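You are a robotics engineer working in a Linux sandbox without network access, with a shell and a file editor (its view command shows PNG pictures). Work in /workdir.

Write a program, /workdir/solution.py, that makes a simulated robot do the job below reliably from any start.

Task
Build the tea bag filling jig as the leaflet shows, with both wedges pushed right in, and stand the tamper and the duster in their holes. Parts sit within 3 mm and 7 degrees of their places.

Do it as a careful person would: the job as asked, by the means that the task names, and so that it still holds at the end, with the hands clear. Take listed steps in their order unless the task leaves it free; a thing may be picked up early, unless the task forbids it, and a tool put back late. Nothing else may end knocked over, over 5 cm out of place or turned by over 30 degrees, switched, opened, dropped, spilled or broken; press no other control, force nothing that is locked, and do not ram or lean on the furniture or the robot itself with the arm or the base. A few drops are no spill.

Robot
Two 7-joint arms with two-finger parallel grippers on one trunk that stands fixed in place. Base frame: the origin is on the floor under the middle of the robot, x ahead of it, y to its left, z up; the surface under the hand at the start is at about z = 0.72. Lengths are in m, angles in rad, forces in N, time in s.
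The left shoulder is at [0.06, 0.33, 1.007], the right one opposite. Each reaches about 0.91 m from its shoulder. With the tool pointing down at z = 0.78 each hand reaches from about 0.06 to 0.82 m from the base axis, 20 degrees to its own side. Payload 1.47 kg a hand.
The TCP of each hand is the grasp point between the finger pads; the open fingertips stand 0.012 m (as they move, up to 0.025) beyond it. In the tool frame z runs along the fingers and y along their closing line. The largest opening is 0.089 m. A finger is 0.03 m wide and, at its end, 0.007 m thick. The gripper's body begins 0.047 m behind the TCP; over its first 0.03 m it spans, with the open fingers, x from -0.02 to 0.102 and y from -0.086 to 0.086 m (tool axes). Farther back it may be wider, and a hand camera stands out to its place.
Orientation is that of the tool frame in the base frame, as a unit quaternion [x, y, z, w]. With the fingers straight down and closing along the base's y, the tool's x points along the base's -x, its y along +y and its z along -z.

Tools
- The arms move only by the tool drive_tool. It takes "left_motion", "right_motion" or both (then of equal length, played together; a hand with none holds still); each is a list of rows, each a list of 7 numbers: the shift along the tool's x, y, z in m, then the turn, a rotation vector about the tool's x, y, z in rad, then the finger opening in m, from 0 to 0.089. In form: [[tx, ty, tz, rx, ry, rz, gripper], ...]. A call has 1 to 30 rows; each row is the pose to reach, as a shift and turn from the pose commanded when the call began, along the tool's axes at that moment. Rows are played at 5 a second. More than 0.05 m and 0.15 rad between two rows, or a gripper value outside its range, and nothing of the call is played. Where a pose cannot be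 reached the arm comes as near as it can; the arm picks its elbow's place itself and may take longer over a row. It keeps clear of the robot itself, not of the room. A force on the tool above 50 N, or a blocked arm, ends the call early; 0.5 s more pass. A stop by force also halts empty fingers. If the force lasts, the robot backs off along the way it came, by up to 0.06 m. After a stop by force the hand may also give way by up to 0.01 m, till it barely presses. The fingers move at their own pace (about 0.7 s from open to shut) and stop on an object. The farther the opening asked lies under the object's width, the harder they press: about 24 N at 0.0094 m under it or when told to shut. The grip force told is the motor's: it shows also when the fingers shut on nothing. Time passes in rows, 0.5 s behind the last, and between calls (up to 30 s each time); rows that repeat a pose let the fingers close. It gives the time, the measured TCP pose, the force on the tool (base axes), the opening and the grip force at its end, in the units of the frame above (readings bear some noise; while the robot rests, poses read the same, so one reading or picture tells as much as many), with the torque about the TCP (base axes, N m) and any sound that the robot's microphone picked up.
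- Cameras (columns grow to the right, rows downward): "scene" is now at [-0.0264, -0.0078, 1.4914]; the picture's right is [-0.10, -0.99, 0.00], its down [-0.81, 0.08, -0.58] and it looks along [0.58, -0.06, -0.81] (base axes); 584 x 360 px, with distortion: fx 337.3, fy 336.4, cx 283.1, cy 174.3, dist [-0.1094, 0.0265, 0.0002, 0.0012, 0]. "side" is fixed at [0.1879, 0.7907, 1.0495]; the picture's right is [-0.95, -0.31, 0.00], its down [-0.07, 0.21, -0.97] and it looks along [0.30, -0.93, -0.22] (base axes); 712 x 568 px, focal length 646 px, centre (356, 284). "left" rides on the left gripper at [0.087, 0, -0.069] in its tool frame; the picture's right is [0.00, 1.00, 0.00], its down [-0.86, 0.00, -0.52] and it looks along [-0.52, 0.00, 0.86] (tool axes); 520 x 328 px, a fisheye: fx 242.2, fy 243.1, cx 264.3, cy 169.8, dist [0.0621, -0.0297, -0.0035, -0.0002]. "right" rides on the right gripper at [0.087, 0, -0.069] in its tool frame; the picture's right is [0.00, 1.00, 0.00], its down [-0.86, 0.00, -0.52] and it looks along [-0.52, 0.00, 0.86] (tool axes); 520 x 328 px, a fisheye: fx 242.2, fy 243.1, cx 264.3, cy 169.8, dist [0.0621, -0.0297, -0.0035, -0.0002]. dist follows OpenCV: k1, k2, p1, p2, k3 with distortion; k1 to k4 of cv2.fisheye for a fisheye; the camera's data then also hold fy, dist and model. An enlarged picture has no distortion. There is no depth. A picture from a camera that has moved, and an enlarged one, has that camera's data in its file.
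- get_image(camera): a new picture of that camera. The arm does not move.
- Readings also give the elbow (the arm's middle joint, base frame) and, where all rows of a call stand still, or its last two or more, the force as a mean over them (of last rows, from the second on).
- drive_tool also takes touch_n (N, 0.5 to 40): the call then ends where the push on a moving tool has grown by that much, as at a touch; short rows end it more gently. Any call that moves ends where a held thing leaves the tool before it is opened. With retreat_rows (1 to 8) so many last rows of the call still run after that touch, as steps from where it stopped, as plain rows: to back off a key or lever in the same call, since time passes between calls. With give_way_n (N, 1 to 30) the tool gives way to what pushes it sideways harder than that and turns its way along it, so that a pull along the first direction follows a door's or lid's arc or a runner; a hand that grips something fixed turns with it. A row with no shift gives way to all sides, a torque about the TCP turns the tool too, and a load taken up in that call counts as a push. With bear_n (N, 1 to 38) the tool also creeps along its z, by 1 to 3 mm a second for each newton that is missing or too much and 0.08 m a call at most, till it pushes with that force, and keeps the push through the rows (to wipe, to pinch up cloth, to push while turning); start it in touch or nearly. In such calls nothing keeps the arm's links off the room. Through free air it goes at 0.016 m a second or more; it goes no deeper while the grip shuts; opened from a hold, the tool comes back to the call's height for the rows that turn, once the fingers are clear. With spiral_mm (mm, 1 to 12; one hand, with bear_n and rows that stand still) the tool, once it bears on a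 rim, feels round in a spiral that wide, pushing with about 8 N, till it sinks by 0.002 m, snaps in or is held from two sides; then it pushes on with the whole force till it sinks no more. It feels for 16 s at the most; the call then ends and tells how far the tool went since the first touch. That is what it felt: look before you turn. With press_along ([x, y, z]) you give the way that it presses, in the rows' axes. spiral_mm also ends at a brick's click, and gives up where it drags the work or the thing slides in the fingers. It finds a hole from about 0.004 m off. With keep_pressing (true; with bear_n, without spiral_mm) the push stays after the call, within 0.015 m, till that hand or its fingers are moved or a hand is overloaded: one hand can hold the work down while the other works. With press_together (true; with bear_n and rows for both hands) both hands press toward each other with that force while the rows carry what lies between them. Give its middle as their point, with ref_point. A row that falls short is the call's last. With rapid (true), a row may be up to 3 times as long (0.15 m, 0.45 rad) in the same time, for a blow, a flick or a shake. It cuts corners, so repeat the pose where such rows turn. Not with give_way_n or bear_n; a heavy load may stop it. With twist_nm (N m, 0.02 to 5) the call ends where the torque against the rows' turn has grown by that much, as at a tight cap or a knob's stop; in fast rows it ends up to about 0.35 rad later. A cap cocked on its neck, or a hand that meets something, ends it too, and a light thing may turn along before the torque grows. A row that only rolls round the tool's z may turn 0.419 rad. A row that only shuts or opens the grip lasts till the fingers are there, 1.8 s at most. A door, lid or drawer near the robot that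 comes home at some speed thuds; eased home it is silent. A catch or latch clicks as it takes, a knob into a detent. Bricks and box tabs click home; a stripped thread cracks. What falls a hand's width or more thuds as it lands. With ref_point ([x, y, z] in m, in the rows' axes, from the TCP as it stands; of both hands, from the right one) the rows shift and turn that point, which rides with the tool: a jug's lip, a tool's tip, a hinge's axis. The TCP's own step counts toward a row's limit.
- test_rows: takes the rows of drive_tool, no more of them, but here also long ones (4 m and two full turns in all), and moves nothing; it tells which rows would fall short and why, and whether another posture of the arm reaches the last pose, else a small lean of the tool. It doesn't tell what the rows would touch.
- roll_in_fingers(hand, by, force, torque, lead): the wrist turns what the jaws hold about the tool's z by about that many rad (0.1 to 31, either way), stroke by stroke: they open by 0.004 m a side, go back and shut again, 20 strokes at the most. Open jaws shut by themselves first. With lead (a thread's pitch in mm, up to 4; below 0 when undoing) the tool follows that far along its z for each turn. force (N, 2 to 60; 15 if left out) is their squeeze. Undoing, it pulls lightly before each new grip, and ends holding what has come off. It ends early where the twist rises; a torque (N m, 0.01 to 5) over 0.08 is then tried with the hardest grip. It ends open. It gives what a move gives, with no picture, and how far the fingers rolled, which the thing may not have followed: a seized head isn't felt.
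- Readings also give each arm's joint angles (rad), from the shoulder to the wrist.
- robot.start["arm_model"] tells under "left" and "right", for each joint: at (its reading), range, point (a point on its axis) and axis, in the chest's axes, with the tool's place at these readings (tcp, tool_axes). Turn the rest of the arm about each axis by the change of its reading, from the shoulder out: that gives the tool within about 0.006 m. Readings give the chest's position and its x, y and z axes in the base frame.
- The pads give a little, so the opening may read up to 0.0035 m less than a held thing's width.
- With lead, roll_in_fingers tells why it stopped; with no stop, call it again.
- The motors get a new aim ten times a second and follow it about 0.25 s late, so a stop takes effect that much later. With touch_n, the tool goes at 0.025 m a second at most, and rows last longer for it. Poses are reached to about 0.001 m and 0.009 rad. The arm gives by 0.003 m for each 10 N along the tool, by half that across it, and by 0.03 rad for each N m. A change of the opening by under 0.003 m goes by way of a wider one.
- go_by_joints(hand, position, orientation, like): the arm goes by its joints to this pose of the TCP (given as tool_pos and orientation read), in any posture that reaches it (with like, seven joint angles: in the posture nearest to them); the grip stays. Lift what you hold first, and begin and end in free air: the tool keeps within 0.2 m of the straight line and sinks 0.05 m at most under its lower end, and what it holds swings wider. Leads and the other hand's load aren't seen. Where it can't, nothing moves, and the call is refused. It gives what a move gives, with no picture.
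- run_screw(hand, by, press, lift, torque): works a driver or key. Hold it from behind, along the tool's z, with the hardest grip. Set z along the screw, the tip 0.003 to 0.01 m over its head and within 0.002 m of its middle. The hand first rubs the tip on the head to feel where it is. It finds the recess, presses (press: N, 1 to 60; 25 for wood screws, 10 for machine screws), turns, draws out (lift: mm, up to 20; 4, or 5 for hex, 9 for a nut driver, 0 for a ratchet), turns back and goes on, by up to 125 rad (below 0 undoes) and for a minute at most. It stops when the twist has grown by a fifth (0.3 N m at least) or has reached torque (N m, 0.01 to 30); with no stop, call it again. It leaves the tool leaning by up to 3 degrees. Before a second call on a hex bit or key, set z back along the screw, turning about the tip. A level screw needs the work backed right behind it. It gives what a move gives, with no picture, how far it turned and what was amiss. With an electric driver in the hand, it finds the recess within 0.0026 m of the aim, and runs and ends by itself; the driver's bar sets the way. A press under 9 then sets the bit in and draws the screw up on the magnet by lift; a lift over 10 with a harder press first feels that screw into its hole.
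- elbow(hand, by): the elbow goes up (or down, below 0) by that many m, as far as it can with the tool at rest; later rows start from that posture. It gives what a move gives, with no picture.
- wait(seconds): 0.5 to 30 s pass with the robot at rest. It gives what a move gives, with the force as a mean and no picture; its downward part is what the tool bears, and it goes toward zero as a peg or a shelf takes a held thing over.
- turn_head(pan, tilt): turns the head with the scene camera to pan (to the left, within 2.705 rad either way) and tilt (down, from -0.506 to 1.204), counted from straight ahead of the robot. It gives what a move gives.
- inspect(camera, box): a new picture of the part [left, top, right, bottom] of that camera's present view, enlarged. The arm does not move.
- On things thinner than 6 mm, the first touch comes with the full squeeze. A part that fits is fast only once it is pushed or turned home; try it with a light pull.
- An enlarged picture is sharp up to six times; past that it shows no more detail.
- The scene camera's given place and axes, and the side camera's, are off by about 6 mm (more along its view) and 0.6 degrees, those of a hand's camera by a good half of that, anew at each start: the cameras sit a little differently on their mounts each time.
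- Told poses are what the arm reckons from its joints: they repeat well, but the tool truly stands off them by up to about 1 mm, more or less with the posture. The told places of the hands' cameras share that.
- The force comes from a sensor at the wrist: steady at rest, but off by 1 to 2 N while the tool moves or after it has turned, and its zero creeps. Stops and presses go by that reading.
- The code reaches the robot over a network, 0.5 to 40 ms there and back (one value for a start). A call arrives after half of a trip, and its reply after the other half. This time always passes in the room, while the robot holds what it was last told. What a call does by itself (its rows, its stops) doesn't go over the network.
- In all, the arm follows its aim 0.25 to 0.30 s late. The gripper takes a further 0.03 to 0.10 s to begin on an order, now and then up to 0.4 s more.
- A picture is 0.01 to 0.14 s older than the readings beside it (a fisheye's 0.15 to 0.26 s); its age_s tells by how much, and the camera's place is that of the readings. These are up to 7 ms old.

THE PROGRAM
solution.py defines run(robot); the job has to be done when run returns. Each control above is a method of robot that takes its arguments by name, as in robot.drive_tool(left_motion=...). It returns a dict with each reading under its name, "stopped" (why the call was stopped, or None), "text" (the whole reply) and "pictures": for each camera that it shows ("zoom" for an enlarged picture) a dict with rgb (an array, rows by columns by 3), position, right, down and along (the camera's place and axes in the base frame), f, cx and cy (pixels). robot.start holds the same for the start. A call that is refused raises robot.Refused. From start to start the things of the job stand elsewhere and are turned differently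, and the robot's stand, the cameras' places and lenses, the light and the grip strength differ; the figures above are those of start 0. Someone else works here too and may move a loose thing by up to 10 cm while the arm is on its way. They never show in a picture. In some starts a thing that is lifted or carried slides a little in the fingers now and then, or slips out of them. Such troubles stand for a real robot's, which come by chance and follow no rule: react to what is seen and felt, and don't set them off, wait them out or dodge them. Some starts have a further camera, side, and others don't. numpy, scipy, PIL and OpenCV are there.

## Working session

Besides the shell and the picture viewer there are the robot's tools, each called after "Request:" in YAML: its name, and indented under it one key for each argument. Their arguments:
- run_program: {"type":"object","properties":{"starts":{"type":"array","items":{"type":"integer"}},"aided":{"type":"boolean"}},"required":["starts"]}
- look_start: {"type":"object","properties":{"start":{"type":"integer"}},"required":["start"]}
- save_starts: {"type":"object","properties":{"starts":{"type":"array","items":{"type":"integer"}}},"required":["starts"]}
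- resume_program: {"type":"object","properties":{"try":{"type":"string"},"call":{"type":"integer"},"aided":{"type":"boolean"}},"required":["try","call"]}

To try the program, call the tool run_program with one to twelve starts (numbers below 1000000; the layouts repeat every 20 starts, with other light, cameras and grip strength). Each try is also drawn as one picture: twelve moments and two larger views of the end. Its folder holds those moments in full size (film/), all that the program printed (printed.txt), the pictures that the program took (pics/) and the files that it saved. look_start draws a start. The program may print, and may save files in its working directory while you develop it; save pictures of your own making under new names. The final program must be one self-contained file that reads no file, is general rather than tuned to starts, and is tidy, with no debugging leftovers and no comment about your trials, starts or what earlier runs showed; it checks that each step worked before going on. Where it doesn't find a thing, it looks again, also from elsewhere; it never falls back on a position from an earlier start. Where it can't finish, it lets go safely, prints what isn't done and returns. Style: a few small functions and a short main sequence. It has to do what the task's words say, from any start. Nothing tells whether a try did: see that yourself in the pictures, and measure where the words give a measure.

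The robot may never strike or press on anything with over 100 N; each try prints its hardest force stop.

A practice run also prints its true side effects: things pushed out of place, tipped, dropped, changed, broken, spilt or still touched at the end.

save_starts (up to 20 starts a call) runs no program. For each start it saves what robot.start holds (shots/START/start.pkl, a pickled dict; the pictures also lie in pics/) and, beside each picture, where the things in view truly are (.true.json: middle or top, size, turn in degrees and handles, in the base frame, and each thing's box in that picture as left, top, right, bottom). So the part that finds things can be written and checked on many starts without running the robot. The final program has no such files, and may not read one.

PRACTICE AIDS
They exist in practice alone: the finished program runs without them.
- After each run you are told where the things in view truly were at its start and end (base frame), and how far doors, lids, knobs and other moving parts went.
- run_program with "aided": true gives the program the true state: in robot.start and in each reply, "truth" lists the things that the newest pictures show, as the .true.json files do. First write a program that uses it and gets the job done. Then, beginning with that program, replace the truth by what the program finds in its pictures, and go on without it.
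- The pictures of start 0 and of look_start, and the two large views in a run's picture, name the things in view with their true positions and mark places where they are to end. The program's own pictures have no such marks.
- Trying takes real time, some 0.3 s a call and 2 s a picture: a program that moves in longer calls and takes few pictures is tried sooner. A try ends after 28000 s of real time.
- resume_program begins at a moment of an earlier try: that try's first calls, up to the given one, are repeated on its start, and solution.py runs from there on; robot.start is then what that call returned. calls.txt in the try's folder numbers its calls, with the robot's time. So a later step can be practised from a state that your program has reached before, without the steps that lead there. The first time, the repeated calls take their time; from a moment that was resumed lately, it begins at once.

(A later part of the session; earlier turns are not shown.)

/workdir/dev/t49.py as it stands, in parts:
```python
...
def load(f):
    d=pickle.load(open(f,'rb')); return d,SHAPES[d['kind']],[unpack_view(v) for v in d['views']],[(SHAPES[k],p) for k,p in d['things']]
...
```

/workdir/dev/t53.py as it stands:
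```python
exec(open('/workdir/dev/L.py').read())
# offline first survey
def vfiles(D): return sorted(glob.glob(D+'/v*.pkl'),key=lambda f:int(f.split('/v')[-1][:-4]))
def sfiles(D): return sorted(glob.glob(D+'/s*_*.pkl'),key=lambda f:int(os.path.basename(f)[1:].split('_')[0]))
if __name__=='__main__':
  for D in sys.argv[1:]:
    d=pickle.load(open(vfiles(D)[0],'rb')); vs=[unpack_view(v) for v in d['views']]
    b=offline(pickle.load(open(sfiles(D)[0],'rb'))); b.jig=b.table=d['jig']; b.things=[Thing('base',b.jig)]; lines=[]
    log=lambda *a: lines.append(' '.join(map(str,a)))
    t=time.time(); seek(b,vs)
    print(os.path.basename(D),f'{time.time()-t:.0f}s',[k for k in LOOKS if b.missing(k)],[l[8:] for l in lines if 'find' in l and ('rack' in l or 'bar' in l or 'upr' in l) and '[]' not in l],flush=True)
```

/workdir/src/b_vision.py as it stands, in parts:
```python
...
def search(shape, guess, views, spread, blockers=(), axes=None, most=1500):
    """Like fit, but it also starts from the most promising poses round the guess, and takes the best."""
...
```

```bash
cd /workdir; cat src/k_main.py src/e_hand.py src/f_bench.py
```

```text
# ---------------------------------------------------------------- the job

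SETBACKS, STEPS = 12, 60                     # the most that the program goes through


def open_steps(bench):
    """What is still to do, in the leaflet's order: a name, a function and its arguments."""
    for kind in DEPTHS:
        places = [bench.jig @ seat for seat in seats(kind)]
        things = [next((thing for thing in bench.of_kind(kind) if sits(kind, thing.pose, seat)), None)
                  for seat in places]
        for thing, seat in zip(things, places):
            if thing is None:
                yield f"{kind} to be set in", bring, kind, seat
        for thing, seat in zip(things, places):
            if thing and kind == "wedge" and standing_out(thing, seat) > RIGHT_IN:
                crowded = any(np.linalg.norm(other.middle - thing.middle) < 0.08 for other in bench.of_kind("funnel"))
                yield "wedge to be pushed right in", nudge_home if crowded else pinch_home, thing, seat


def put_aside(bench, hand):
    """Set the part in the hand down on a free spot, in a way that the present grip allows."""
    thing = hand.load
    poses = [spot for rest, place in product(rests(thing.kind), free_places(bench, thing, 3))
             for spot in spots(bench, thing, place, rest)]
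    tools = [hand.placing(pose, Z * 0.03) for pose in poses]
    costs = bench.awkwardness(hand, tools, 0.02) + [10 * (1 + tool[2, 2]) for tool in tools] if poses else [np.inf]
    set_down(bench, hand, poses[np.argmin(costs)] if np.isfinite(np.min(costs)) else thing.pose)


def free_hands(bench):
    """Leave nothing in the hands, and lift them clear."""
    for hand in bench.hands:
        if hand.holding and not attempt(put_aside, bench, hand) and hand.holding:
            hand.rise(-0.2, touch_n=3)
        if hand.load:
            release(hand, 10 * MM)


def build(bench):
    """Work through the leaflet, taking stock after each setback and once the last part is in."""
    setbacks, in_a_row, checked = 0, 0, False
    for _ in range(STEPS):
        name, action, *arguments = next(open_steps(bench), (None, None))
        lost = action is bring and not bench.loose(arguments[0]) and in_a_row > 2
        if lost or setbacks == SETBACKS or (action is None and checked):
            break
        if action: snapshot(bench, name.split()[0])  #dev
        checked = action is None or (checked and action is not bring)
        if action is None:
            attempt(take_stock, bench)
        elif attempt(action, bench, *arguments):
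            in_a_row = 0
        else:
            free_hands(bench)
            attempt(take_stock, bench, in_a_row)
            setbacks, in_a_row = setbacks + 1, in_a_row + 1


def run(robot):
    robot = Spy(robot)  #dev
    bench = Bench(robot)
    if "STATE" in globals(): bench = restore(robot, STATE); globals()["survey"] = lambda b: None  #dev
    if attempt(survey, bench):
        build(bench)
        for hand in bench.hands:
            attempt(bench.park, hand)
    undone = [step[0] for step in open_steps(bench)] if bench.things else ["everything"]
    print("Not done: " + ", ".join(undone) + "." if undone else "The jig is built.")


# ---------------------------------------------------------------- driving a hand

POINTING_DOWN = frame(turn=Y * np.pi)
LENS = frame((0.087, 0, -0.069), Y * -0.544) @ frame(turn=Z * np.pi / 2)      # a hand's camera in its tool frame
WIDE_OPEN, FINGER_THICK = 89 * MM, 6.2 * MM


class Hand:
    """One arm with its gripper and camera.  aim is the commanded pose; grasp is the load's pose in the tool."""

    def __init__(self, robot, name, readings):
        self.robot, self.name, self.readings = robot, name, readings
        self.joints = Joints(robot.start["arm_model"][name], np.array(robot.start["chest position"]))
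        self.side = int(self.joints.side)
        self.aim, self.opening = self.pose, WIDE_OPEN
        self.load = self.grasp = self.grip = None
        self.parked = False

    def reading(self, name):
        return np.array(self.readings[f"{self.name}_{name}"], float)

    @property
    def pose(self):
        return frame(self.reading("tool_pos"), Rotation.from_quat(self.reading("orientation")).as_rotvec())

    @property
    def load_pose(self):
        return self.pose @ self.grasp

    @property
    def shape(self):
        return hand_shape(int(np.clip(round(self.reading("finger_gap") / MM), 0, 89)))

    @property
    def holding(self):
        return self.load is not None and self.reading("finger_gap") > self.opening + 2 * MM

    def placing(self, pose, shift=(0, 0, 0)):
        """The tool's pose that brings the load to a pose, shifted."""
        return shifted(pose, shift) @ inverse(self.grasp)

    def call(self, control, aim=None, **arguments):
        """Use one of the robot's controls; tells why it stopped early, if it did."""
        try:
            reply = getattr(self.robot, control)(**arguments)
        except self.robot.Refused as refusal:
            raise Trouble(f"the robot refused {control}") from refusal
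        self.readings.update(reply)
        self.aim = self.pose if reply["stopped"] else self.aim if aim is None else aim
        return reply["stopped"]

    def move(self, *targets, speed=0.12, **options):
        """Go straight to a pose, or to several in turn."""
        steps = [np.zeros(6)]
        for target in targets:
            change = inverse(self.aim) @ target
            step = np.r_[change[:3, 3], turn_of(change)]
            way, turn = np.linalg.norm((step - steps[-1]).reshape(2, 3), axis=1)
            count = int(np.clip(np.ceil(max(way / speed / 0.2, turn / 0.08)), 1, 30 // len(targets)))
            steps += list(np.linspace(steps[-1], step, 1 + count)[1:])
        rows = [[*step.tolist(), self.opening] for step in steps[1:]]
        return self.call("drive_tool", targets[-1], **{f"{self.name}_motion": rows}, **options)

    def rise(self, height, **options):
        return self.move(shifted(self.aim, Z * height), **options)

    def steer(self, *targets, **options):
        """Move so that the measured pose, rather than the commanded one, comes to the targets."""
        lag = inverse(self.pose) @ self.aim
        return self.move(*(target @ lag for target in targets), **options)

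    def swing(self, target, angles):
        """Go to a pose by the joints or, where that is refused, along the same path by rows."""
        try:
            return self.call("go_by_joints", target, hand=self.name, position=target[:3, 3].tolist(),
                             orientation=Rotation.from_matrix(target[:3, :3]).as_quat().tolist(), like=angles.tolist())
        except Trouble:
            path = self.joints.forward(np.linspace(self.reading("joint angles"), angles, 13))[0]
            stops = (self.move(*poses, speed=0.15) for poses in np.split(path[1:], 4))
            return next(filter(None, stops), None) or self.move(target)

    def rest(self, seconds=0.5):
        self.call("wait", seconds=seconds)

    def set_fingers(self, opening):
        self.opening = float(np.clip(opening, 0, WIDE_OPEN))
        self.call("drive_tool", **{f"{self.name}_motion": [[0, 0, 0, 0, 0, 0, self.opening]] * 3})


# ---------------------------------------------------------------- the bench: what is known, and getting about

class Bench:
    """The two hands and all things on the table.  jig is the base's pose; table is where it stood at first."""

    def __init__(self, robot):
        self.robot, self.readings = robot, dict(robot.start)
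        self.hands = [Hand(robot, name, self.readings) for name in ("right", "left")]
        self.jig = self.table = None
        self.things, self.surveyed, self.at_first, self.tried = [], False, None, []
        self.mounts = {camera: np.eye(4) for camera in ("scene", "right", "left")}
        self.head, self.sightings = None, []

    def enlarge(self, camera, box):
        picture = self.robot.inspect(camera=camera, box=[int(v) for v in box])["pictures"]["zoom"]
        balls = np.vstack([hand.joints.balls(hand.reading("joint angles")[None])[0] for hand in self.hands])
        return View(picture, self.mounts[camera]).mask([(hand.shape, hand.pose) for hand in self.hands], balls)

    def look(self, camera, points):
        """An enlarged picture of the points."""
        lens = self.robot.start["pictures"][camera]
        poses = {"scene": self.head, **{hand.name: hand.pose @ LENS for hand in self.hands}}
        local = carry(inverse(poses[camera] @ self.mounts[camera]), points)
        radius = np.arctan2(np.linalg.norm(local[:, :2], axis=1), local[:, 2])[:, None]
        radius = np.tan(np.minimum(radius, 1)) if camera == "scene" else radius
        radius *= 1 + lens["dist"][0] * radius ** 2
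        pixels = lens["f"] * unit(local[:, :2]) * radius + (lens["cx"], lens["cy"])
        size, edge = np.array(lens["rgb"].shape[1::-1]), np.array([0 if camera == "scene" else 70, 0])
        low, high = np.maximum(pixels.min(axis=0) - 6, edge), np.minimum(pixels.max(axis=0) + 6, size - edge)
        middle = np.clip((low + high) / 2, 30, size - 30)
        return self.enlarge(camera, np.r_[np.minimum(low, middle - 30), np.maximum(high, middle + 30)])

    def of_kind(self, *kinds):
        return [thing for thing in self.things if thing.kind in kinds]

    def missing(self, *kinds):
        return any(len(self.of_kind(kind)) < LOOKS[kind][0] for kind in kinds)

    def seated(self, thing):
        return any(sits(thing.kind, thing.pose, self.jig @ seat) for seat in seats(thing.kind))

    def loose(self, *kinds):
        return [thing for thing in self.of_kind(*kinds) if not self.seated(thing)]

    def bodies(self, *but):
        """All that stands on the table, without the things named and those in a hand."""
        held = [hand.load for hand in self.hands]
        found = [thing.body for thing in self.things if thing not in but and thing not in held]
        return found if self.surveyed else found + [(UNSURVEYED, self.table)]

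    def walls(self, hand):
        return [(SURROUNDINGS, self.table), (PARKED[-hand.side], np.eye(4))]

    def room(self, hand, poses, angles):
        """For each posture: the gap of hand and load to the things on the table, and of the whole arm to the walls."""
        dots = np.vstack([hand.shape.dots] + ([carry(hand.grasp, SHAPES[hand.load.kind].dots)] if hand.load else []))
        dots, walls = carry(poses, dots), self.walls(hand)
        return (np.minimum(least_gaps(dots, self.bodies(), 0.04), dots[..., 2].min(axis=1) - self.jig[2, 3]),
                np.minimum(least_gaps(dots, walls, 0.04), link_room(hand.joints, angles, walls)))

    def lifts(self, hand, pose, seed=None):
        """Some poses in free air straight above a pose, with their joint angles."""
        poses = np.array([shifted(pose, Z * height) for height in np.arange(0, 0.25, 0.02)])
        angles, costs = hand.joints.solve(poses, seed, 0.08 if seed is None else 0.5)
        if seed is not None:
            angles[0], costs[0] = seed, 0
        free = np.isfinite(costs) & (self.room(hand, poses, angles)[0] > 0.024)
        return list(zip(poses[free], angles[free]))[:7:2]

    def shortfall(self, hand, postures):
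        """By how much the arm comes nearer to things than wanted while its joints run through the postures."""
        path = np.vstack([np.linspace(a, b, 2 + int(np.max(np.abs(b - a) * (30, 30, 20, 30, 15, 15, 6))))
                          for a, b in zip(postures, postures[1:])])
        poses, share = hand.joints.forward(path)[0], np.linspace(0, 1, len(path))
        if poses[:, 2, 3].min() < poses[[0, -1], 2, 3].min() - 0.04:
            return np.inf
        table, walls = self.room(hand, poses, path)
        ends = np.minimum(walls[0] + 0.05 * share, walls[-1] + 0.05 * (1 - share))
        if table.min() < 0.014 or walls.min() < min(0.005, ends.min() - 0.003):
            return np.inf
        return max(0, np.max(np.minimum(ends, 0.025) - walls), 0.02 - table.min())

    def route(self, hand, goal):
        """A way to a pose: up, across by the joints (if need be with a detour), and down."""
        pairs = list(product(self.lifts(hand, hand.aim, hand.reading("joint angles")), self.lifts(hand, goal)))
        pairs.sort(key=lambda pair: pair[0][0][2, 3] + pair[1][0][2, 3])
        chance, best = np.random.default_rng(0), (np.inf, None)
        for trial in range(200 if pairs else 0):
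            route = list(pairs[trial % len(pairs)])
            if trial >= len(pairs):
                via = route[0][1] + (route[1][1] - route[0][1]) * chance.uniform(0, 1, 7)
                via += chance.normal(0, 0.2, 7) * (1, 1, 0, 1, 0, 0, 0)
                route.insert(1, (hand.joints.forward(via[None])[0][0], via))
                climb = route[1][0][2, 3] - max(route[0][0][2, 3], route[2][0][2, 3])
                if climb > trial * MM or not np.isfinite(hand.joints.solve(route[1][0][None], via)[1][0]):
                    continue
            best = min(best, (self.shortfall(hand, [angles for _, angles in route]), route), key=lambda b: b[0])
            if best[0] <= 0.0002 * max(5, trial - len(pairs)):
                break
        if best[1] is None:
            raise Trouble(f"the {hand.name} hand has no free way")
        return best[1]

    def go(self, hand, goal):
        route, hand.parked = self.route(hand, goal), False
        stop = route[0][0][2, 3] > hand.aim[2, 3] + MM and hand.move(route[0][0], speed=0.15)
        for pose, angles in route[1:]:
            stop = stop or hand.swing(pose, angles)
        if route[-1][0][2, 3] > goal[2, 3] + MM:
            stop = stop or (hand.move(goal, touch_n=8) if hand.load else hand.move(goal))
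        if stop:
            raise Trouble(f"the {hand.name} hand was stopped on its way ({stop})")
        if np.abs(hand.pose - goal).max() > 0.03:
            raise Trouble(f"the {hand.name} hand did not get to its goal")

    def travel(self, hand, goal):
        """Bring a hand to a pose in free air, with the other one out of the way."""
        for other in self.hands:
            if other is not hand:
                self.park(other)
        self.go(hand, goal)

    def park(self, hand):
        if not hand.parked:
            y = 0.38 if hand.side > 0 else np.clip(self.table[1, 3] - 0.36, -0.44, -0.37)
            self.go(hand, frame((0.26, y, 1.06), Z * np.pi) @ POINTING_DOWN)
            hand.parked = True

    def awkwardness(self, hand, poses, gap):
        """How awkward each pose is; infinite where it is out of reach or leaves less than the gap to things."""
        angles, costs = hand.joints.solve(np.array(poses))
        table, walls = self.room(hand, np.array(poses), angles)
        return np.where((table > gap) & (walls > 0.015), costs, np.inf)

    def vantage(self, hand, target, heading, distance):
        """A free pose from which the hand's camera looks at the target, about along the heading."""
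        options = []
        for swerve, pitch, scale in product((0, -20, 20, -45, 45), (65, 55, 75, 45), (1, 0.85, 1.15)):
            pose = frame(turn=Z * (heading + swerve * DEG)) @ frame(turn=Y * (pitch - 59) * DEG) @ POINTING_DOWN
            pose = shifted(pose, target - carry(pose @ LENS, Z * distance * scale))
            options.append((pose, abs(swerve) / 40 + abs(pitch - 65) / 30 + 3 * abs(scale - 1)))
        costs = self.awkwardness(hand, [pose for pose, _ in options], 0.035) + [cost for _, cost in options]
        return options[costs.argmin()][0] if np.isfinite(costs.min()) else None
```

```bash
cd /workdir; sed -n 1,175p src/a_shapes.py; cat dev/t61.py; cat dev/lg.sh
```

```text
"""Build the tea bag filling jig.

The parts are found by matching their shapes to enlarged pictures.  Each is gripped where the hand
has room both at the part and at its seat, lined up with the seat in one picture of the hand's own
camera, set in by touch, and looked at again before the next one is fetched.
"""
from copy import copy
from dataclasses import dataclass, replace
from functools import cached_property, lru_cache, partial
from itertools import product
from operator import itemgetter

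import cv2
import numpy as np
from scipy.ndimage import gaussian_filter
from scipy.optimize import least_squares
from scipy.spatial import ConvexHull
from scipy.spatial.transform import Rotation

MM = 0.001
DEG = np.pi / 180
X, Y, Z = np.eye(3)


class Trouble(Exception):
    """A step did not work."""


def attempt(step, *arguments):
    """Run a step and tell whether it worked."""
    try:
        step(*arguments)
    except Trouble as trouble:
        print(f"Setback: {trouble}.")
        log("SETBACK", trouble)  #dev
        return False
    return True


# ---------------------------------------------------------------- poses (4 x 4 matrices)

def frame(shift=(0, 0, 0), turn=(0, 0, 0)):
    pose = np.eye(4)
    pose[:3, :3], pose[:3, 3] = Rotation.from_rotvec(turn).as_matrix(), shift
    return pose


def poses_of(turns, shifts):
    poses = np.tile(np.eye(4), (len(turns), 1, 1))
    poses[:, :3, :3], poses[:, :3, 3] = turns, shifts
    return poses


def inverse(pose):
    return np.linalg.inv(pose)


def carry(pose, points):
    """Points moved by a pose, or by each of a list of poses."""
    if pose.ndim == 3:
        return points @ pose[:, :3, :3].transpose(0, 2, 1) + pose[:, None, :3, 3]
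    return points @ pose[:3, :3].T + pose[:3, 3]


def shifted(pose, shift):
    return frame(shift) @ pose


def turn_of(pose):
    return Rotation.from_matrix(pose[..., :3, :3]).as_rotvec()


def unit(vectors):
    return vectors / (np.linalg.norm(vectors, axis=-1, keepdims=True) + 1e-12)


# ---------------------------------------------------------------- shapes (sizes in mm)

def oblong(length, width, z, x=0, y=0, radius=0):
    """Corners of a level rectangle, rounded by the radius."""
    angles = np.linspace(0, np.pi / 2, 4 if radius else 1)
    return np.array([[x + sx * (length / 2 - radius) + radius * np.cos(a + k * np.pi / 2),
                      y + sy * (width / 2 - radius) + radius * np.sin(a + k * np.pi / 2), z]
                     for k, (sx, sy) in enumerate([(1, 1), (-1, 1), (-1, -1), (1, -1)]) for a in angles])


def oval(length, width, z, x=0, y=0):
    a = np.arange(32) * np.pi / 16
    return np.c_[x + 0.5015 * length * np.cos(a), y + 0.5015 * width * np.sin(a), np.full(32, z)]


def block(xs, ys, zs):
    return np.array([[x, y, z] for x in xs for y in ys for z in zs], float)


def lathed(*profile):
    return np.vstack([oval(diameter, diameter, z) for diameter, z in profile])


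def eased(length, width, height, radius, ease, x=0):
    """A box with rounded corners whose top and bottom edges are eased."""
    levels = [(0, ease), (0.3 * ease, 0.3 * ease), (ease, 0)]
    levels += [(height - z, inset) for z, inset in levels]
    return np.vstack([oblong(length - 2 * i, width - 2 * i, z, x, 0, max(radius - i, 0.01)) for z, i in levels])


class Shape:
    """Convex pieces, with points along their edges and along marks (rims of holes) on their faces."""

    def __init__(self, pieces, marks=(), step=2.0):
        self.pieces, self.marks = pieces, marks
        hulls = [ConvexHull(piece * MM) for piece in pieces]
        self.solids = [np.unique(hull.equations.round(7), axis=0) for hull in hulls]
        self.facets = np.vstack([hull.points[hull.simplices] for hull in hulls])
        self.corners = np.vstack([hull.points[hull.vertices] for hull in hulls])
        rows = []
        for hull, solid in zip(hulls, self.solids):
            edges = self.sample(self.hull_edges(hull), step * MM)
            others = [other for other in self.solids if other is not solid]
            rows.append(edges[np.all([outside(o, edges[:, :3]) > 5e-5 for o in others] + [edges[:, 12] > 0], axis=0)])
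        for rim, normal in marks:
            rows.append(self.sample([(a, b, normal, normal) for a, b in zip(rim * MM, np.roll(rim * MM, 1, 0))],
                                    step * MM))
        rows = np.vstack(rows)
        self.points, self.tangents, self.left, self.right = np.split(rows[:, :12], 4, axis=1)
        self.lengths = rows[:, 12]
        bend = np.sum(self.left * self.right, axis=1)
        self.sharp = (bend < 0.4) | (bend > 0.99999)
        self.skin = np.vstack([self.corners, self.points])
        self.skin = self.skin[np.unique((self.skin / (1.5 * step * MM)).round(), axis=0, return_index=True)[1]]
        self.low, self.high = self.corners.min(0), self.corners.max(0)
        self.middle, self.radius = (self.low + self.high) / 2, np.linalg.norm(self.high - self.low) / 2

    @staticmethod
    def hull_edges(hull):
        normals = hull.equations[:, :3]
        return [(*hull.points[np.delete(hull.simplices[i], k)], normals[i], normals[j])
                for i, around in enumerate(hull.neighbors) for k, j in enumerate(around)
                if j > i and normals[i] @ normals[j] < 0.9999]

    @staticmethod
    def sample(edges, step):
        rows = []
        for a, b, left, right in edges:
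            length = np.linalg.norm(b - a)
            count = max(1, round(length / step))
            rows += [[*(a + (b - a) * (k + 0.5) / count), *((b - a) / length), *left, *right, length / count]
                     for k in range(count) if length > 0.2 * MM]
        return np.array(rows)

    def shown(self, eyes, index=slice(None)):
        """Which edge points form an outline or a crease for each eye (given in the shape's frame)."""
        left, right = (eyes @ side[index].T > np.sum(self.points[index] * side[index], axis=1)
                       for side in (self.left, self.right))
        return (left != right) | (left & self.sharp[index])

    def edges(self, pose, index):
        """Some of the edge points and their tangents, with the shape at a pose."""
        return carry(pose, self.points[index]), self.tangents[index] @ pose[:3, :3].T

    def exits(self, points, eye, share=1.0):
        """How far along the way from each point to the eye it leaves the shape; 0 if it meets none within the share."""
        exits, rays = np.zeros(len(points)), eye - points
        near = np.linalg.norm(np.cross(self.middle - points, unit(rays)), axis=1) < self.radius
        for solid in self.solids:
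            start, slope = points[near] @ solid[:, :3].T + solid[:, 3] + 0.1 * MM, rays[near] @ solid[:, :3].T + 1e-12
            enter = np.where(slope < 0, -start / slope, 0).max(axis=1)
            leave = np.where(slope > 0, -start / slope, 1).min(axis=1)
            exits[near] = np.maximum(exits[near], leave * (np.maximum(enter, 0) < np.minimum(leave, share)))
        return exits

    def gaps(self, points, limit):
        """How far each point lies from the shape, up to the limit; below 0 inside it."""
        gaps, margin = np.full(points.shape[:-1], float(limit)), max(limit, 0)
        near = np.all((points > self.low - margin) & (points < self.high + margin), axis=-1)
exec(open('/workdir/dev/t53.py').read().split("if __name__")[0])
import re
for D in sorted(glob.glob('/workdir/runs/02[456]_*')):
    J=[pickle.load(open(s,'rb'))['jig'] for s in (sfiles(D)[0],sfiles(D)[-1])]; L=open(D+'/log.txt').read().split('\n'); out=[]
    for i,l in enumerate(L):
        if l.startswith('PINCH'):
            seg=[]
            for x in L[i+1:i+10]:
                seg.append(x)
                if 'wait' in x: break
            F=[float(re.search(r'F\[.*?, .*?, (.*?)\]',x).group(1)) for x in seg]; z=re.search(r'-> \[(.*?), .*?, (.*?)\]',seg[0])
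            out.append(f'{l.split()[1][0]}{l.split()[2]} x{float(z.group(1))-J[0][0,3]*1000:.0f} z{z.group(2)} F{max(F)}')
    print(D[-11:],np.round([j[2,3]*1000 for j in J],1),*out,sep=' | ')
#!/bin/bash
# compact log: drop joint angles
sed -e 's/ q\[[^]]*\]//' -e 's/the commanded pose is now.*//' -e 's/\.0\([],]\)/\1/g' -e 's/, / /g' -e 's/  */ /g' runs/$1/log.txt | cut -c1-${2:-200}
```

```bash
cd /workdir; sed -n 175,266p src/a_shapes.py; grep -n "def fingertip" -A32 src/*.py | cut -d- -f2- | head -70; dev/lg.sh 026_start88 220 | grep -A22 "^PINCH" | head -80
```

```text
        near = np.all((points > self.low - margin) & (points < self.high + margin), axis=-1)
        if near.any():
            gaps[near] = np.minimum(limit, np.min([outside(solid, points[near]) for solid in self.solids], axis=0))
        return gaps

    @cached_property
    def dots(self):
        """Points about a centimetre apart all over the surface."""
        shares = np.array([(i, j, 16 - i - j) for i in range(17) for j in range(17 - i)]) / 16
        dots = np.vstack([self.corners, *(shares @ self.facets)])
        return dots[np.unique((dots / 0.012).round(), axis=0, return_index=True)[1]]


def joined(bodies):
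    """Several shapes, each with its pose, as one shape."""
    pieces, marks = [], []
    for shape, pose in bodies:
        pieces += [carry(pose, piece * MM) / MM for piece in shape.pieces]
        marks += [(carry(pose, rim * MM) / MM, pose[:3, :3] @ normal) for rim, normal in shape.marks]
    return Shape(pieces, marks)


def outside(solid, points):
    return (points @ solid[:, :3].T + solid[:, 3]).max(axis=1)


def exits_from(bodies, points, eye, share=1.0):
    """How far along the way from each point to the eye the last of the bodies is left behind; 0 if it meets none."""
    exits = [shape.exits(carry(inverse(pose), points), carry(inverse(pose), eye), share) for shape, pose in bodies]
    return np.max([np.zeros(len(points)), *exits], axis=0)


def hidden(bodies, points, eye, share=1.0):
    """For which points one of the bodies lies on the way to the eye."""
    return exits_from(bodies, points, eye, share) > 0


ROW_X, TOOL_X = 20, -35                      # rows of seats across the base, from its middle
POCKETS_Y, POSTS_Y, TOOLS_Y = (-93, -31, 31, 93), (-140, 140), {"tamper": 50, "duster": -50}
BASE_TOP, FLOOR, SHOULDER, BAR_THICK, COLLAR = 24, 8, 95, 12, 43

SHAPES = {
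    "base": Shape([block((-55, 55), (-162, 162), (0, BASE_TOP))],
                  [(oblong(35.4, 51.4, BASE_TOP, ROW_X, y), Z) for y in POCKETS_Y]
                  + [(oblong(41.2, 15.2, BASE_TOP, ROW_X, y), Z) for y in POSTS_Y]
                  + [(oval(d, d, BASE_TOP, TOOL_X, y), Z) for d, y in zip((15.6, 19.6), TOOLS_Y.values())], step=3),
    "holder": Shape([eased(50, 34, 50.2, 5, 0.8), np.vstack([oval(41.2, 26.7, z) for z in (40, 73.8)])],
                    [(oval(39.4, 24.9, 73.8), Z), (oblong(43, 29, 50.2, radius=2), Z)]),
    "upright": Shape([np.vstack([oblong(12, 36, 0), oblong(14, 40, 1.5), oblong(14, 40, SHOULDER)]),
                      np.vstack([oblong(14, 26, SHOULDER), oblong(14, 26, 125.2), oblong(12.4, 22, 127)])],
                     [(oblong(10.4, 11, side * 7, 112.4)[:, ::-1], side * X) for side in (-1, 1)]),
    "bar": Shape([block((-175, 175), (-27, 27), (0, BAR_THICK))],
                 [(rim, side * Z) for z, side in ((BAR_THICK, 1), (0, -1)) for rim in
                  [oval(17.6, 17.6, z, y) for y in POCKETS_Y] + [oblong(15.2, 27.2, z, y) for y in POSTS_Y]], step=3),
    "wedge": Shape([eased(18, 18, 18, 1, 1, 10.5),
                    np.vstack([block((-12.5, 2), (-5, 5), (0, 9.5)), block((-19.5,), (-3, 3), (0, 6))])], step=1),
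    "funnel": Shape([lathed((13, 0), (16, 2), (16, COLLAR)), lathed((26, COLLAR), (26, 45)),
                     lathed((26, 45), (52, 63), (52, 75))], [(oval(49, 49, 75), Z)]),
    "tamper": Shape([lathed((11, 0), (14, 2), (14, 70)), lathed((14, 70), (22, 76), (22, 90), (14, 95))]),
    "funnel rack": Shape([block((-62.5, 62.5), (-62.5, 62.5), (0, 30))],
                         [(oval(17.2, 17.2, 30, x, y), Z) for x in (-42, 42) for y in (-42, 42)], step=3),
    "tool rack": Shape([block((-29, 29), (-108, 108), (0, 24))],
                       [(oblong(41.2, 15.2, 24, 0, y), Z) for y in (85, 30)]
                       + [(oval(d, d, 24, 0, y), Z) for d, y in ((15.6, -25), (19.6, -80))], step=3),
    "duster": Shape([lathed((15, 0), (18, 2), (18, 58), (17.4, 70)), lathed((16, 70), (21, 91), (14, 97))],
                    [(oval(18, 18, 58)[k:k + 2], unit(oval(18, 18, 0)[k])) for k in range(31)]),
}


def fingertip(gap):
    """How far the fingertips stand beyond the TCP at this opening."""
    return np.interp(gap, np.array([0, 15, 30, 40, 55, 70, 89]) * MM, np.array([24.3, 25, 25, 24, 21.7, 18.3, 12]) * MM)


@lru_cache(None)
def hand_shape(gap_mm):
    """The gripper with its camera and the wrist behind it, in the tool frame."""
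    half, tip = gap_mm / 2, fingertip(gap_mm * MM) / MM
    knuckle_y, knuckle_z = (np.interp(gap_mm, [0, 30, 55, 89], v) for v in ([52, 66, 76, 87], [-40, -47, -55, -70]))
    finger = [block((-16, 16), (half, half + 6.6), (tip - 41, tip)),
              block((-9, 9), (half + 6, half + 13.3), (tip - 41, tip - 9)),
              np.vstack([block((-14, 14), (half + 2, half + 16), (tip - 41,)),
                         block((-14, 14), (half / 2 + 5, half + 22), (tip - 68,))]),
              np.vstack([block((-8, 8), (half + 16,), (tip - 42,)), block((-8, 8), (45,), (knuckle_z - 26,)),
                         block((-8, 8), (knuckle_y,), (knuckle_z - 4, knuckle_z + 4))])]
    body = [np.vstack([block((-22, 22), (-51, 51), (-47,)), block((-36, 36), (-52, 52), (-125,)),
                       oval(80, 90, -160)]),
            lathed((84, -160), (84, -215)), block((-59, -30), (-20, 20), (-120, -81)),
            np.vstack([block((x,), (-14, 14), (z,)) for x, z in ((73, -77), (95, -65), (107, -87), (85, -99))]),
            np.vstack([block((30,), (-6, 6), (-130, -116)), block((82,), (-6, 6), (-97, -83))])]
    return Shape(finger + [piece * (1, -1, 1) for piece in finger] + body, step=3)

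src/a_shapes.py:244:def fingertip(gap):
245-    """How far the fingertips stand beyond the TCP at this opening."""
246-    return np.interp(gap, np.array([0, 15, 30, 40, 55, 70, 89]) * MM, np.array([24.3, 25, 25, 24, 21.7, 18.3, 12]) * MM)
247-
248-
249-@lru_cache(None)
250-def hand_shape(gap_mm):
251-    """The gripper with its camera and the wrist behind it, in the tool frame."""
252-    half, tip = gap_mm / 2, fingertip(gap_mm * MM) / MM
253-    knuckle_y, knuckle_z = (np.interp(gap_mm, [0, 30, 55, 89], v) for v in ([52, 66, 76, 87], [-40, -47, -55, -70]))
254-    finger = [block((-16, 16), (half, half + 6.6), (tip - 41, tip)),
255-              block((-9, 9), (half + 6, half + 13.3), (tip - 41, tip - 9)),
256-              np.vstack([block((-14, 14), (half + 2, half + 16), (tip - 41,)),
257-                         block((-14, 14), (half / 2 + 5, half + 22), (tip - 68,))]),
258-              np.vstack([block((-8, 8), (half + 16,), (tip - 42,)), block((-8, 8), (45,), (knuckle_z - 26,)),
259-                         block((-8, 8), (knuckle_y,), (knuckle_z - 4, knuckle_z + 4))])]
260-    body = [np.vstack([block((-22, 22), (-51, 51), (-47,)), block((-36, 36), (-52, 52), (-125,)),
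261-                       oval(80, 90, -160)]),
262-            lathed((84, -160), (84, -215)), block((-59, -30), (-20, 20), (-120, -81)),
263-            np.vstack([block((x,), (-14, 14), (z,)) for x, z in ((73, -77), (95, -65), (107, -87), (85, -99))]),
264-            np.vstack([block((30,), (-6, 6), (-130, -116)), block((82,), (-6, 6), (-97, -83))])]
265-    return Shape(finger + [piece * (1, -1, 1) for piece in finger] + body, step=3)
266-
PINCH right 15.5
 #306 480s r drive [0.4 -1.2 0.6 -6.3 -9.7 6.8 48.5] -> [609.4 -270.8 873.2] F[0.3 0.2 0.1] g48.8 
 #307 482s r drive [0.2 -1.4 -0.5 3.7 0.3 -3.2 44.7] -> [609.4 -269.9 874.6] F[0 -0.2 0.8] g44.8 
 #308 483s r drive [0.2 -2.5 0.9 3.7 0.3 -3.2 40.8] -> [609.7 -266.7 873.1] F[-0.2 -0.1 -0.2] g40.9 
 #309 484s r drive [-0.1 -1.2 -0.6 -4.3 -1.6 6.9 36.9] -> [610.2 -265.6 874.3] F[0.4 0.2 0.1] g36.9 
 #310 485s r drive [-0.6 -1.5 0.6 -2.3 -1.6 -5.1 33] -> [609.4 -264.6 873.6] F[0.3 0 0.4] g33.3 
 #311 490s r drive [0 0 0 0 0 0 0] -> [609.5 -264.9 873.8] F[0 -0.7 0.8] g31.5 
 #313 493s r drive [0 0 0 0 0 0 50] -> [609.4 -264.6 873.6] F[0.2 0.2 -0.1] g50.0 
 #314 494s r drive [-0.2 0.2 -60 -0 0 -0 50] -> [609 -264.7 933.8] F[0 0 -0.1] g50.0 
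 reg [-0.8 -0.2 -1.3] [ 0.16 -0.08 0.08] 0.89 0.28
 reg [ 0.9 0.3 -0. ] [0.02 0.03 0.02] 0.94 0.4
 seated [ 0.6 0.2 -0.3] [-0.11 -0.55 -0.3 ] 0.91 0.64
 #318 498s r drive [0 0 0 0 0 0 63] -> [609.1 -264.7 933.6] F[-0.1 0.1 0.2] g62.9 
 #319 499s r drive [-0.3 0.3 -80 -0 0 -0 63] -> [608.9 -264.6 1013.8] F[-0.2 0.1 0] g62.9 
 #320 503s r go_by -> [610.2 42.9 984.1] F[-0.7 -7.9 -2.4] g62.9 
 #321 504s r drive [0 0 80 -0 0 -0 63] -> [610 42.8 903.8] F[-0.5 -7.5 -2.7] g62.9 
 #322 506s r drive [0.1 -0.3 30.2 -1.7 -0.3 2.9 63] {'touch_n': 4} -> [609.7 42.4 873.2] F[0.2 0 0] g62.9 
PINCH right 17.0
 #323 508s r drive [-0.2 -0.4 -0.4 -1.7 -0.3 -7.1 50] -> [609.8 41.4 874.8] F[0.2 0.2 1] g50.0 
 #324 508s r drive [-0.1 -1.1 1.2 8.3 1.7 2.8 46.6] -> [610 41.9 875.2] F[-0.5 0.3 3.6] g47.7 
 #325 510s r drive [0.1 -3.3 1.6 2.3 3.7 2.8 43.2] -> [610.6 39.5 876.3] F[-0.4 1.1 6.2] g44.1 
 #326 511s r drive [0.7 -2.6 2.7 -1.7 -0.4 -3.2 39.8] -> [610.5 36.9 876.7] F[0.3 1.8 9.8] g41.2 
 #327 512s r drive [0.7 -1.7 3.1 2.3 3.7 -1.2 36.4] -> [610.6 36.1 876.9] F[0 1.4 12.6] g37.2 
 #328 514s r drive [0.8 -2.2 3.3 10.3 3.7 -1.1 33] -> [610.5 35.5 877.1] F[-0.3 2.3 17] g35.2 
 #329 516s r drive [0 0 0 0 0 0 0] -> [611.7 29.5 878.7] F[-3.7 -6.1 21.2] g0.0 
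 #331 519s r drive [0 0 0 0 0 0 50] -> [611.3 28.4 878.6] F[0.1 0.1 0.3] g50.0 
 #332 521s r drive [0.7 -1.1 -60 -0 -0 0 50] -> [608 30.8 921.1] F[0.3 -0.3 -0.2] g50.0 
 reg [ 1.3 0.9 -1. ] [-0.06 0.11 0.07] 0.92 0.28
 reg [ 1.1 -0.2 0.5] [-0. 0.01 0.01] 0.92 0.39
 seated [ 1.6 -0.6 -0.4] [ 0.14 -0.45 -0.02] 0.91 0.58
SETBACK the wedge is not right in
 #336 524s l drive [0 0 0 0 0 0 89] -> [259.9 379.9 1059.6] F[0.3 0 -0.4] g88.7 
 #337 528s r go_by -> [259.7 -440.1 1060.4] F[0.7 8.4 2.8] g50.0 
 #338 529s r drive [0 0 0 0 0 0 89] -> [259.9 -440.1 1060.2] F[0.8 8.3 2.4] g88.7 
 #342 532s l go_by -> [401.6 75.7 1052.2] F[-0.2 -0.1 0.1] g88.7 
 #345 536s l go_by -> [509.9 23.5 1051.8] F[-0.1 0 -0.1] g88.7 
 #348 539s l go_by -> [598.3 -179.4 965.1] F[0.1 0.2 -0.2] g88.7 
 #351 544s l go_by -> [590 -7 956.8] F[0.1 0 0] g88.7 
 #354 546s l go_by -> [490.5 165.8 1052.4] F[0.3 0 0.2] g88.7 
 #357 551s l go_by -> [260 380 1059.8] F[0.2 0.3 -0.2] g88.7 
--
PINCH right 1.6
 #377 593s r drive [0 -0.3 -1.1 5.8 8.7 -1.5 34.6] -> [609.8 -264.9 873.9] F[0.1 0.1 0.1] g35.2 
 #378 594s r drive [-0.1 -0.8 0.2 -2.2 -3.3 6.5 33] -> [610 -263.5 873.8] F[0.2 -0.2 0.3] g33.3 
 #379 600s r drive [0 0 0 0 0 0 0] -> [610 -263.9 874] F[0.1 -1.9 0.7] g31.5 
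 #381 603s r drive [0 0 0 0 0 0 50] -> [609.7 -263.7 874] F[0.3 -0.1 0.2] g50.0 
 #382 604s r drive [0 0.1 -60 0 -0 -0 50] -> [609.2 -264.1 933.5] F[0.3 -0.1 -0.4] g50.0 
 reg [-0.5 -0.2 -0.9] [ 0.11 -0.11 0.07] 0.9 0.27
 reg [1.1 0.4 0.2] [-0. 0.05 0.03] 0.93 0.4
 seated [-0.1 0.5 -0.5] [-0.01 -0.53 -0.31] 0.93 0.57
PLAN funnel funnel right 0.3 [-1.995e+02 9.940e+01 -1.000e-01] [ 0.17 -0.21 -44.64] [ 20. -93. 72.] [ 0. 0. -75.]
 #386 611s r drive [0 0 0 0 0 0 68] -> [609.4 -264.1 933.5] F[0 0.1 0.2] g67.6 
 #387 614s r go_by -> [389.5 -15.6 869.4] F[-0.3 -4.8 -1.6] g68.0 
pick funnel right moved [ 0. 1.2 -1.9] [-0.36 0.38 -1.34] 0.95 0.78
 #390 618s r drive [-0.3 1.4 72.1 6.7 10.4 23.3 68] {'touch_n': 5} -> [391.9 -14.8 796.7] F[-0.2 -0.1 0.3] g68.0 
 #391 620s r drive [0 0 0 0 0 0 40] -> [391.9 -14.8 796.8] F[0 0 0.4] g51.7 
 #392 621s r drive [0.3 -0.1 -40 0 0 -0 40] -> [391.4 -15.1 836.9] F[-0.1 0 0] g51.7 
 #393 624s r go_by -> [609.2 -207.1 985.2] F[-0.1 1.6 0.2] g51.7 
 #394 626s r drive [0 -0 40 -0 0 0 40] {'touch_n': 8} -> [610.5 -207.9 946.3] F[0.1 0 -0.3] g51.7 
 reg [ 1.5 -0.2 -0.8] [ 0.04 0.02 -0.01] 0.87 0.18
 reg [0.9 0.4 0.5] [0.03 0.02 0.01] 0.96 0.58
 held [-0.9 1.1 -0.4] [ 0.48 -0.12 0.02] 0.89 0.7
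 vs seat [ 0.4 -0.5 75.7] [-0.6 -0.21 -0.03]
 #398 630s r drive [0.2 -0.3 23.7 -10.4 3.6 -0.5 40] {'touch_n': 6} -> [609.6 -208.5 921.9] F[-0.4 0.2 0] g51.7 
```

```bash
cd /workdir; python - <<'E'
s=open('dev/t61.py').read()
s=s.replace("F=[float(re.search(r'F\\[.*?, .*?, (.*?)\\]',x).group(1)) for x in seg]","F=[float(re.search(r'F\\[.*?, .*?, (.*?)\\]',x).group(1)) for x in seg if 'F[' in x]")
s=s.replace("z{z.group(2)} F{max(F)}')","z{z.group(2)} F{max(F)}') if z else 0")
open('dev/t61.py','w').write(s)
E
python dev/t61.py 2>&1 | cut -c1-200; grep -n "def survey" -B2 -A45 src/*.py | cut -d- -f3- | head -90
```

```text
024_start62 | [721.8 721.9] | r16.8 x21 z873.4 F0.4 | l13.6 x15 z873.7 F0.7
024_start69 | [719.2 719.5] | r16.2 x19 z870.2 F0.5 | r12.4 x12 z871.6 F1.2
024_start70 | [722.2 722.2] | r14.0 x19 z873.7 F0.9 | l13.9 x16 z874.6 F0.7
024_start71 | [718.9 718.6]
024_start72 | [719.6 719.4] | r14.5 x21 z870.8 F2.7 | r12.8 x15 z871.6 F0.6
024_start74 | [720.2 720.2]
024_start75 | [721. 721.] | r15.8 x21 z871.9 F0.4 | l12.2 x15 z872.0 F0.5
024_start76 | [720. 720.] | r13.7 x20 z871.8 F0.5 | r12.1 x16 z871.4 F0.1
025_start80 | [721.3 721.3] | r14.0 x20 z872.5 F0.3 | r18.0 x20 z871.8 F0.5
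025_start81 | [719.4 719.4] | r11.8 x19 z870.7 F0.2 | r12.1 x21 z870.7 F0.0
025_start82 | [719.1 719.1] | r15.8 x20 z870.3 F0.3 | l13.1 x15 z871.1 F0.5
025_start83 | [719.3 719.3] | r12.5 x20 z869.7 F0.3 | r14.3 x20 z870.6 F0.3
025_start86 | [718.9 718.9] | r13.7 x20 z870.7 F0.2 | l12.0 x15 z870.2 F0.4
025_start89 | [720.2 720.2] | r13.0 x21 z870.6 F0.1 | r12.8 x12 z871.1 F0.4
025_start91 | [720.2 720.2] | r14.1 x20 z871.0 F0.4 | r13.4 x21 z871.9 F0.5
025_start94 | [721.1 721.1] | r12.5 x20 z872.3 F0.3 | l12.5 x15 z871.8 F0.2
026_start84 | [716.7 716.7] | r13.3 x20 z867.6 F0.1 | r17.7 x20 z868.0 F0.3
026_start85 | [720.6 720.8] | r15.5 x21 z871.8 F0.0 | r14.1 x14 z872.9 F0.4
026_start87 | [720. 720.] | r11.9 x20 z871.5 F2.4 | l14.0 x16 z872.3 F0.9
026_start88 | [722.3 722.3] | r15.5 x20 z873.2 F0.8 | r17.0 x20 z874.8 F21.2 | r1.6 x20 z873.9 F0.7
026_start90 | [722.3 722.3] | r13.9 x20 z873.6 F0.4 | l13.6 x16 z874.8 F0.3
026_start92 | [719.  719.3]
026_start93 | [721. 721.] | r14.6 x19 z873.4 F0.2 | r12.8 x21 z872.3 F0.1
026_start95 | [720.7 720.7] | r16.4 x21 z872.5 F0.4 | l12.5 x15 z872.9 F0.5


src/h_find.py:344:def survey(bench):
    """Find everything for the first time."""
    views = first_views(bench)
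    keep_survey(bench, views)  #dev
    bench.things = [Thing("base", bench.jig)]
    seek(bench, views)
    if bench.missing(*LOOKS):
        take_stock(bench, 1)
    for view in views:
        view.filtered.clear()
    bench.at_first = views, bench.bodies()
```

```bash
cd /workdir; ls runs/026_start84 | head -20 | tr '\n' ' '; ls shots | head -30 | tr '\n' ' '; python - <<'E'
import json,glob
for s in sorted(glob.glob('/workdir/shots/*'),key=lambda p:int(p.split('/')[-1])):
    f=glob.glob(s+'/pics/*scene*.true.json') or glob.glob(s+'/*scene*.true.json')
    if not f: continue
    t=json.load(open(f[0]))
    t=t if isinstance(t,list) else t.get('things',t)
    for x in t:
        if 'base' in json.dumps(x)[:60]: print(s[-3:],json.dumps(x)[:150]);break
E
for s in 84 88 90; do echo == $s; grep " reg" runs/026_start$s/log.txt | awk 'NR%2==1' | sed -e 's/\[ */[/g' | awk '{print $4}' | tr -d ']' | tr '\n' ' ' | cut -c1-400; echo; done
```

```text
calls.txt film film.png k001_pick_holder.pkl k002_held_holder.pkl k003_held_holder.pkl k004_seated_holder.pkl k005_pick_holder.pkl k006_held_holder.pkl k007_held_holder.pkl k008_seated_holder.pkl k009_pick_holder.pkl k010_held_holder.pkl k011_held_holder.pkl k012_seated_holder.pkl k013_pick_holder.pkl k014_held_holder.pkl k015_held_holder.pkl k016_seated_holder.pkl k017_pick_upright.pkl 0 1 10 11 12 13 14 15 16 17 18 19 2 3 4 5 6 7 8 9 s/0 {"name": "jig base", "centre": [0.59, -0.115, 0.732], "size": [0.324, 0.11, 0.024], "yaw": -90.0, "tilt": 0, "foot_top_z": [0.72, 0.744], "box": [243,
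s/1 {"name": "jig base", "centre": [0.59, -0.115, 0.732], "size": [0.324, 0.11, 0.024], "yaw": -90.0, "tilt": 0, "foot_top_z": [0.72, 0.744], "box": [245,
s/2 {"name": "jig base", "centre": [0.59, -0.015, 0.732], "size": [0.324, 0.11, 0.024], "yaw": -90.0, "tilt": 0, "foot_top_z": [0.72, 0.744], "box": [247,
s/3 {"name": "jig base", "centre": [0.59, -0.115, 0.732], "size": [0.324, 0.11, 0.024], "yaw": -90.0, "tilt": 0, "foot_top_z": [0.72, 0.744], "box": [217,
s/4 {"name": "jig base", "centre": [0.54, -0.165, 0.732], "size": [0.324, 0.11, 0.024], "yaw": -90.0, "tilt": 0, "foot_top_z": [0.72, 0.744], "box": [228,
s/5 {"name": "jig base", "centre": [0.64, -0.115, 0.732], "size": [0.324, 0.11, 0.024], "yaw": -90.0, "tilt": 0, "foot_top_z": [0.72, 0.744], "box": [237,
s/6 {"name": "jig base", "centre": [0.64, -0.015, 0.732], "size": [0.324, 0.11, 0.024], "yaw": -90.0, "tilt": 0, "foot_top_z": [0.72, 0.744], "box": [241,
s/7 {"name": "jig base", "centre": [0.59, -0.015, 0.732], "size": [0.324, 0.11, 0.024], "yaw": -90.0, "tilt": 0, "foot_top_z": [0.72, 0.744], "box": [243,
s/8 {"name": "jig base", "centre": [0.59, -0.115, 0.732], "size": [0.324, 0.11, 0.024], "yaw": -90.0, "tilt": 0, "foot_top_z": [0.72, 0.744], "box": [235,
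s/9 {"name": "jig base", "centre": [0.69, -0.165, 0.732], "size": [0.324, 0.11, 0.024], "yaw": -90.0, "tilt": 0, "foot_top_z": [0.72, 0.744], "box": [247,
/10 {"name": "jig base", "centre": [0.64, -0.015, 0.732], "size": [0.324, 0.11, 0.024], "yaw": -90.0, "tilt": 0, "foot_top_z": [0.72, 0.744], "box": [220,
/11 {"name": "jig base", "centre": [0.59, -0.165, 0.732], "size": [0.324, 0.11, 0.024], "yaw": -90.0, "tilt": 0, "foot_top_z": [0.72, 0.744], "box": [232,
/12 {"name": "jig base", "centre": [0.59, -0.065, 0.732], "size": [0.324, 0.11, 0.024], "yaw": -90.0, "tilt": 0, "foot_top_z": [0.72, 0.744], "box": [254,
/13 {"name": "jig base", "centre": [0.54, -0.115, 0.732], "size": [0.324, 0.11, 0.024], "yaw": -90.0, "tilt": 0, "foot_top_z": [0.72, 0.744], "box": [232,
/14 {"name": "jig base", "centre": [0.64, -0.015, 0.732], "size": [0.324, 0.11, 0.024], "yaw": -90.0, "tilt": 0, "foot_top_z": [0.72, 0.744], "box": [251,
/15 {"name": "jig base", "centre": [0.59, -0.015, 0.732], "size": [0.324, 0.11, 0.024], "yaw": -90.0, "tilt": 0, "foot_top_z": [0.72, 0.744], "box": [244,
/16 {"name": "jig base", "centre": [0.64, -0.165, 0.732], "size": [0.324, 0.11, 0.024], "yaw": -90.0, "tilt": 0, "foot_top_z": [0.72, 0.744], "box": [233,
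/17 {"name": "jig base", "centre": [0.64, -0.115, 0.732], "size": [0.324, 0.11, 0.024], "yaw": -90.0, "tilt": 0, "foot_top_z": [0.72, 0.744], "box": [232,
/18 {"name": "jig base", "centre": [0.54, -0.065, 0.732], "size": [0.324, 0.11, 0.024], "yaw": -90.0, "tilt": 0, "foot_top_z": [0.72, 0.744], "box": [220,
/19 {"name": "jig base", "centre": [0.64, -0.115, 0.732], "size": [0.324, 0.11, 0.024], "yaw": -90.0, "tilt": 0, "foot_top_z": [0.72, 0.744], "box": [240,
== 84
1.6 1.5 1.1 1.3 1.3 1.4 1.1 1.4 1.1 1.4 1.3 1.1 1. 1. 0.8 1.1 1.3 0.9 0. -0.1 1.7 2.6 2.7 2.7 2.6 2.4 2.3 1. 2.4 2.2 2.3 2.2 2.3 2.3 1.9 1.5 2.2 2.3 2.4 2.3 2. 2.2 2. 1.1 1.4 0.9 1.8 1.8 1.5 

== 88
-2. -2. -2.3 -1.7 -1.7 -2.1 -1.8 -1.7 -1.8 -1.9 -1.8 -2.1 -0.8 -1. -1.5 -2.7 -2.5 -2.5 0. -0.3 -1.3 -1. -0.9 -0.6 -1. 0.1 0.1 0.6 -0. -1.3 -1. -0.9 -0.8 -0.7 -1.2 -1. -0.4 -1.3 0.5 0.3 0.2 0.4 0.3 0.4 -2.1 -2.2 -2.1 -1.4 -0.8 -1.5 

== 90
-0.8 -0.6 -1. -0.9 -0.8 -1.2 -0.8 -0.9 -0.7 -0.9 -0.7 -0.8 -0.3 -0.1 -0.4 -0.5 -0.7 -0.8 -0.1 -0.2 -0.2 -0. 0.1 0.3 0. -0.6 -0.9 -0.9 -0.5 0.3 -0.6 -0.5 -0.7 -0.7 -0. -0.4 -0.5 -0.9 -1.2 -1. -0. -0.7 -0.2 -1. -0.8 -1.2 -0.7 -0.7 -0.7 
```

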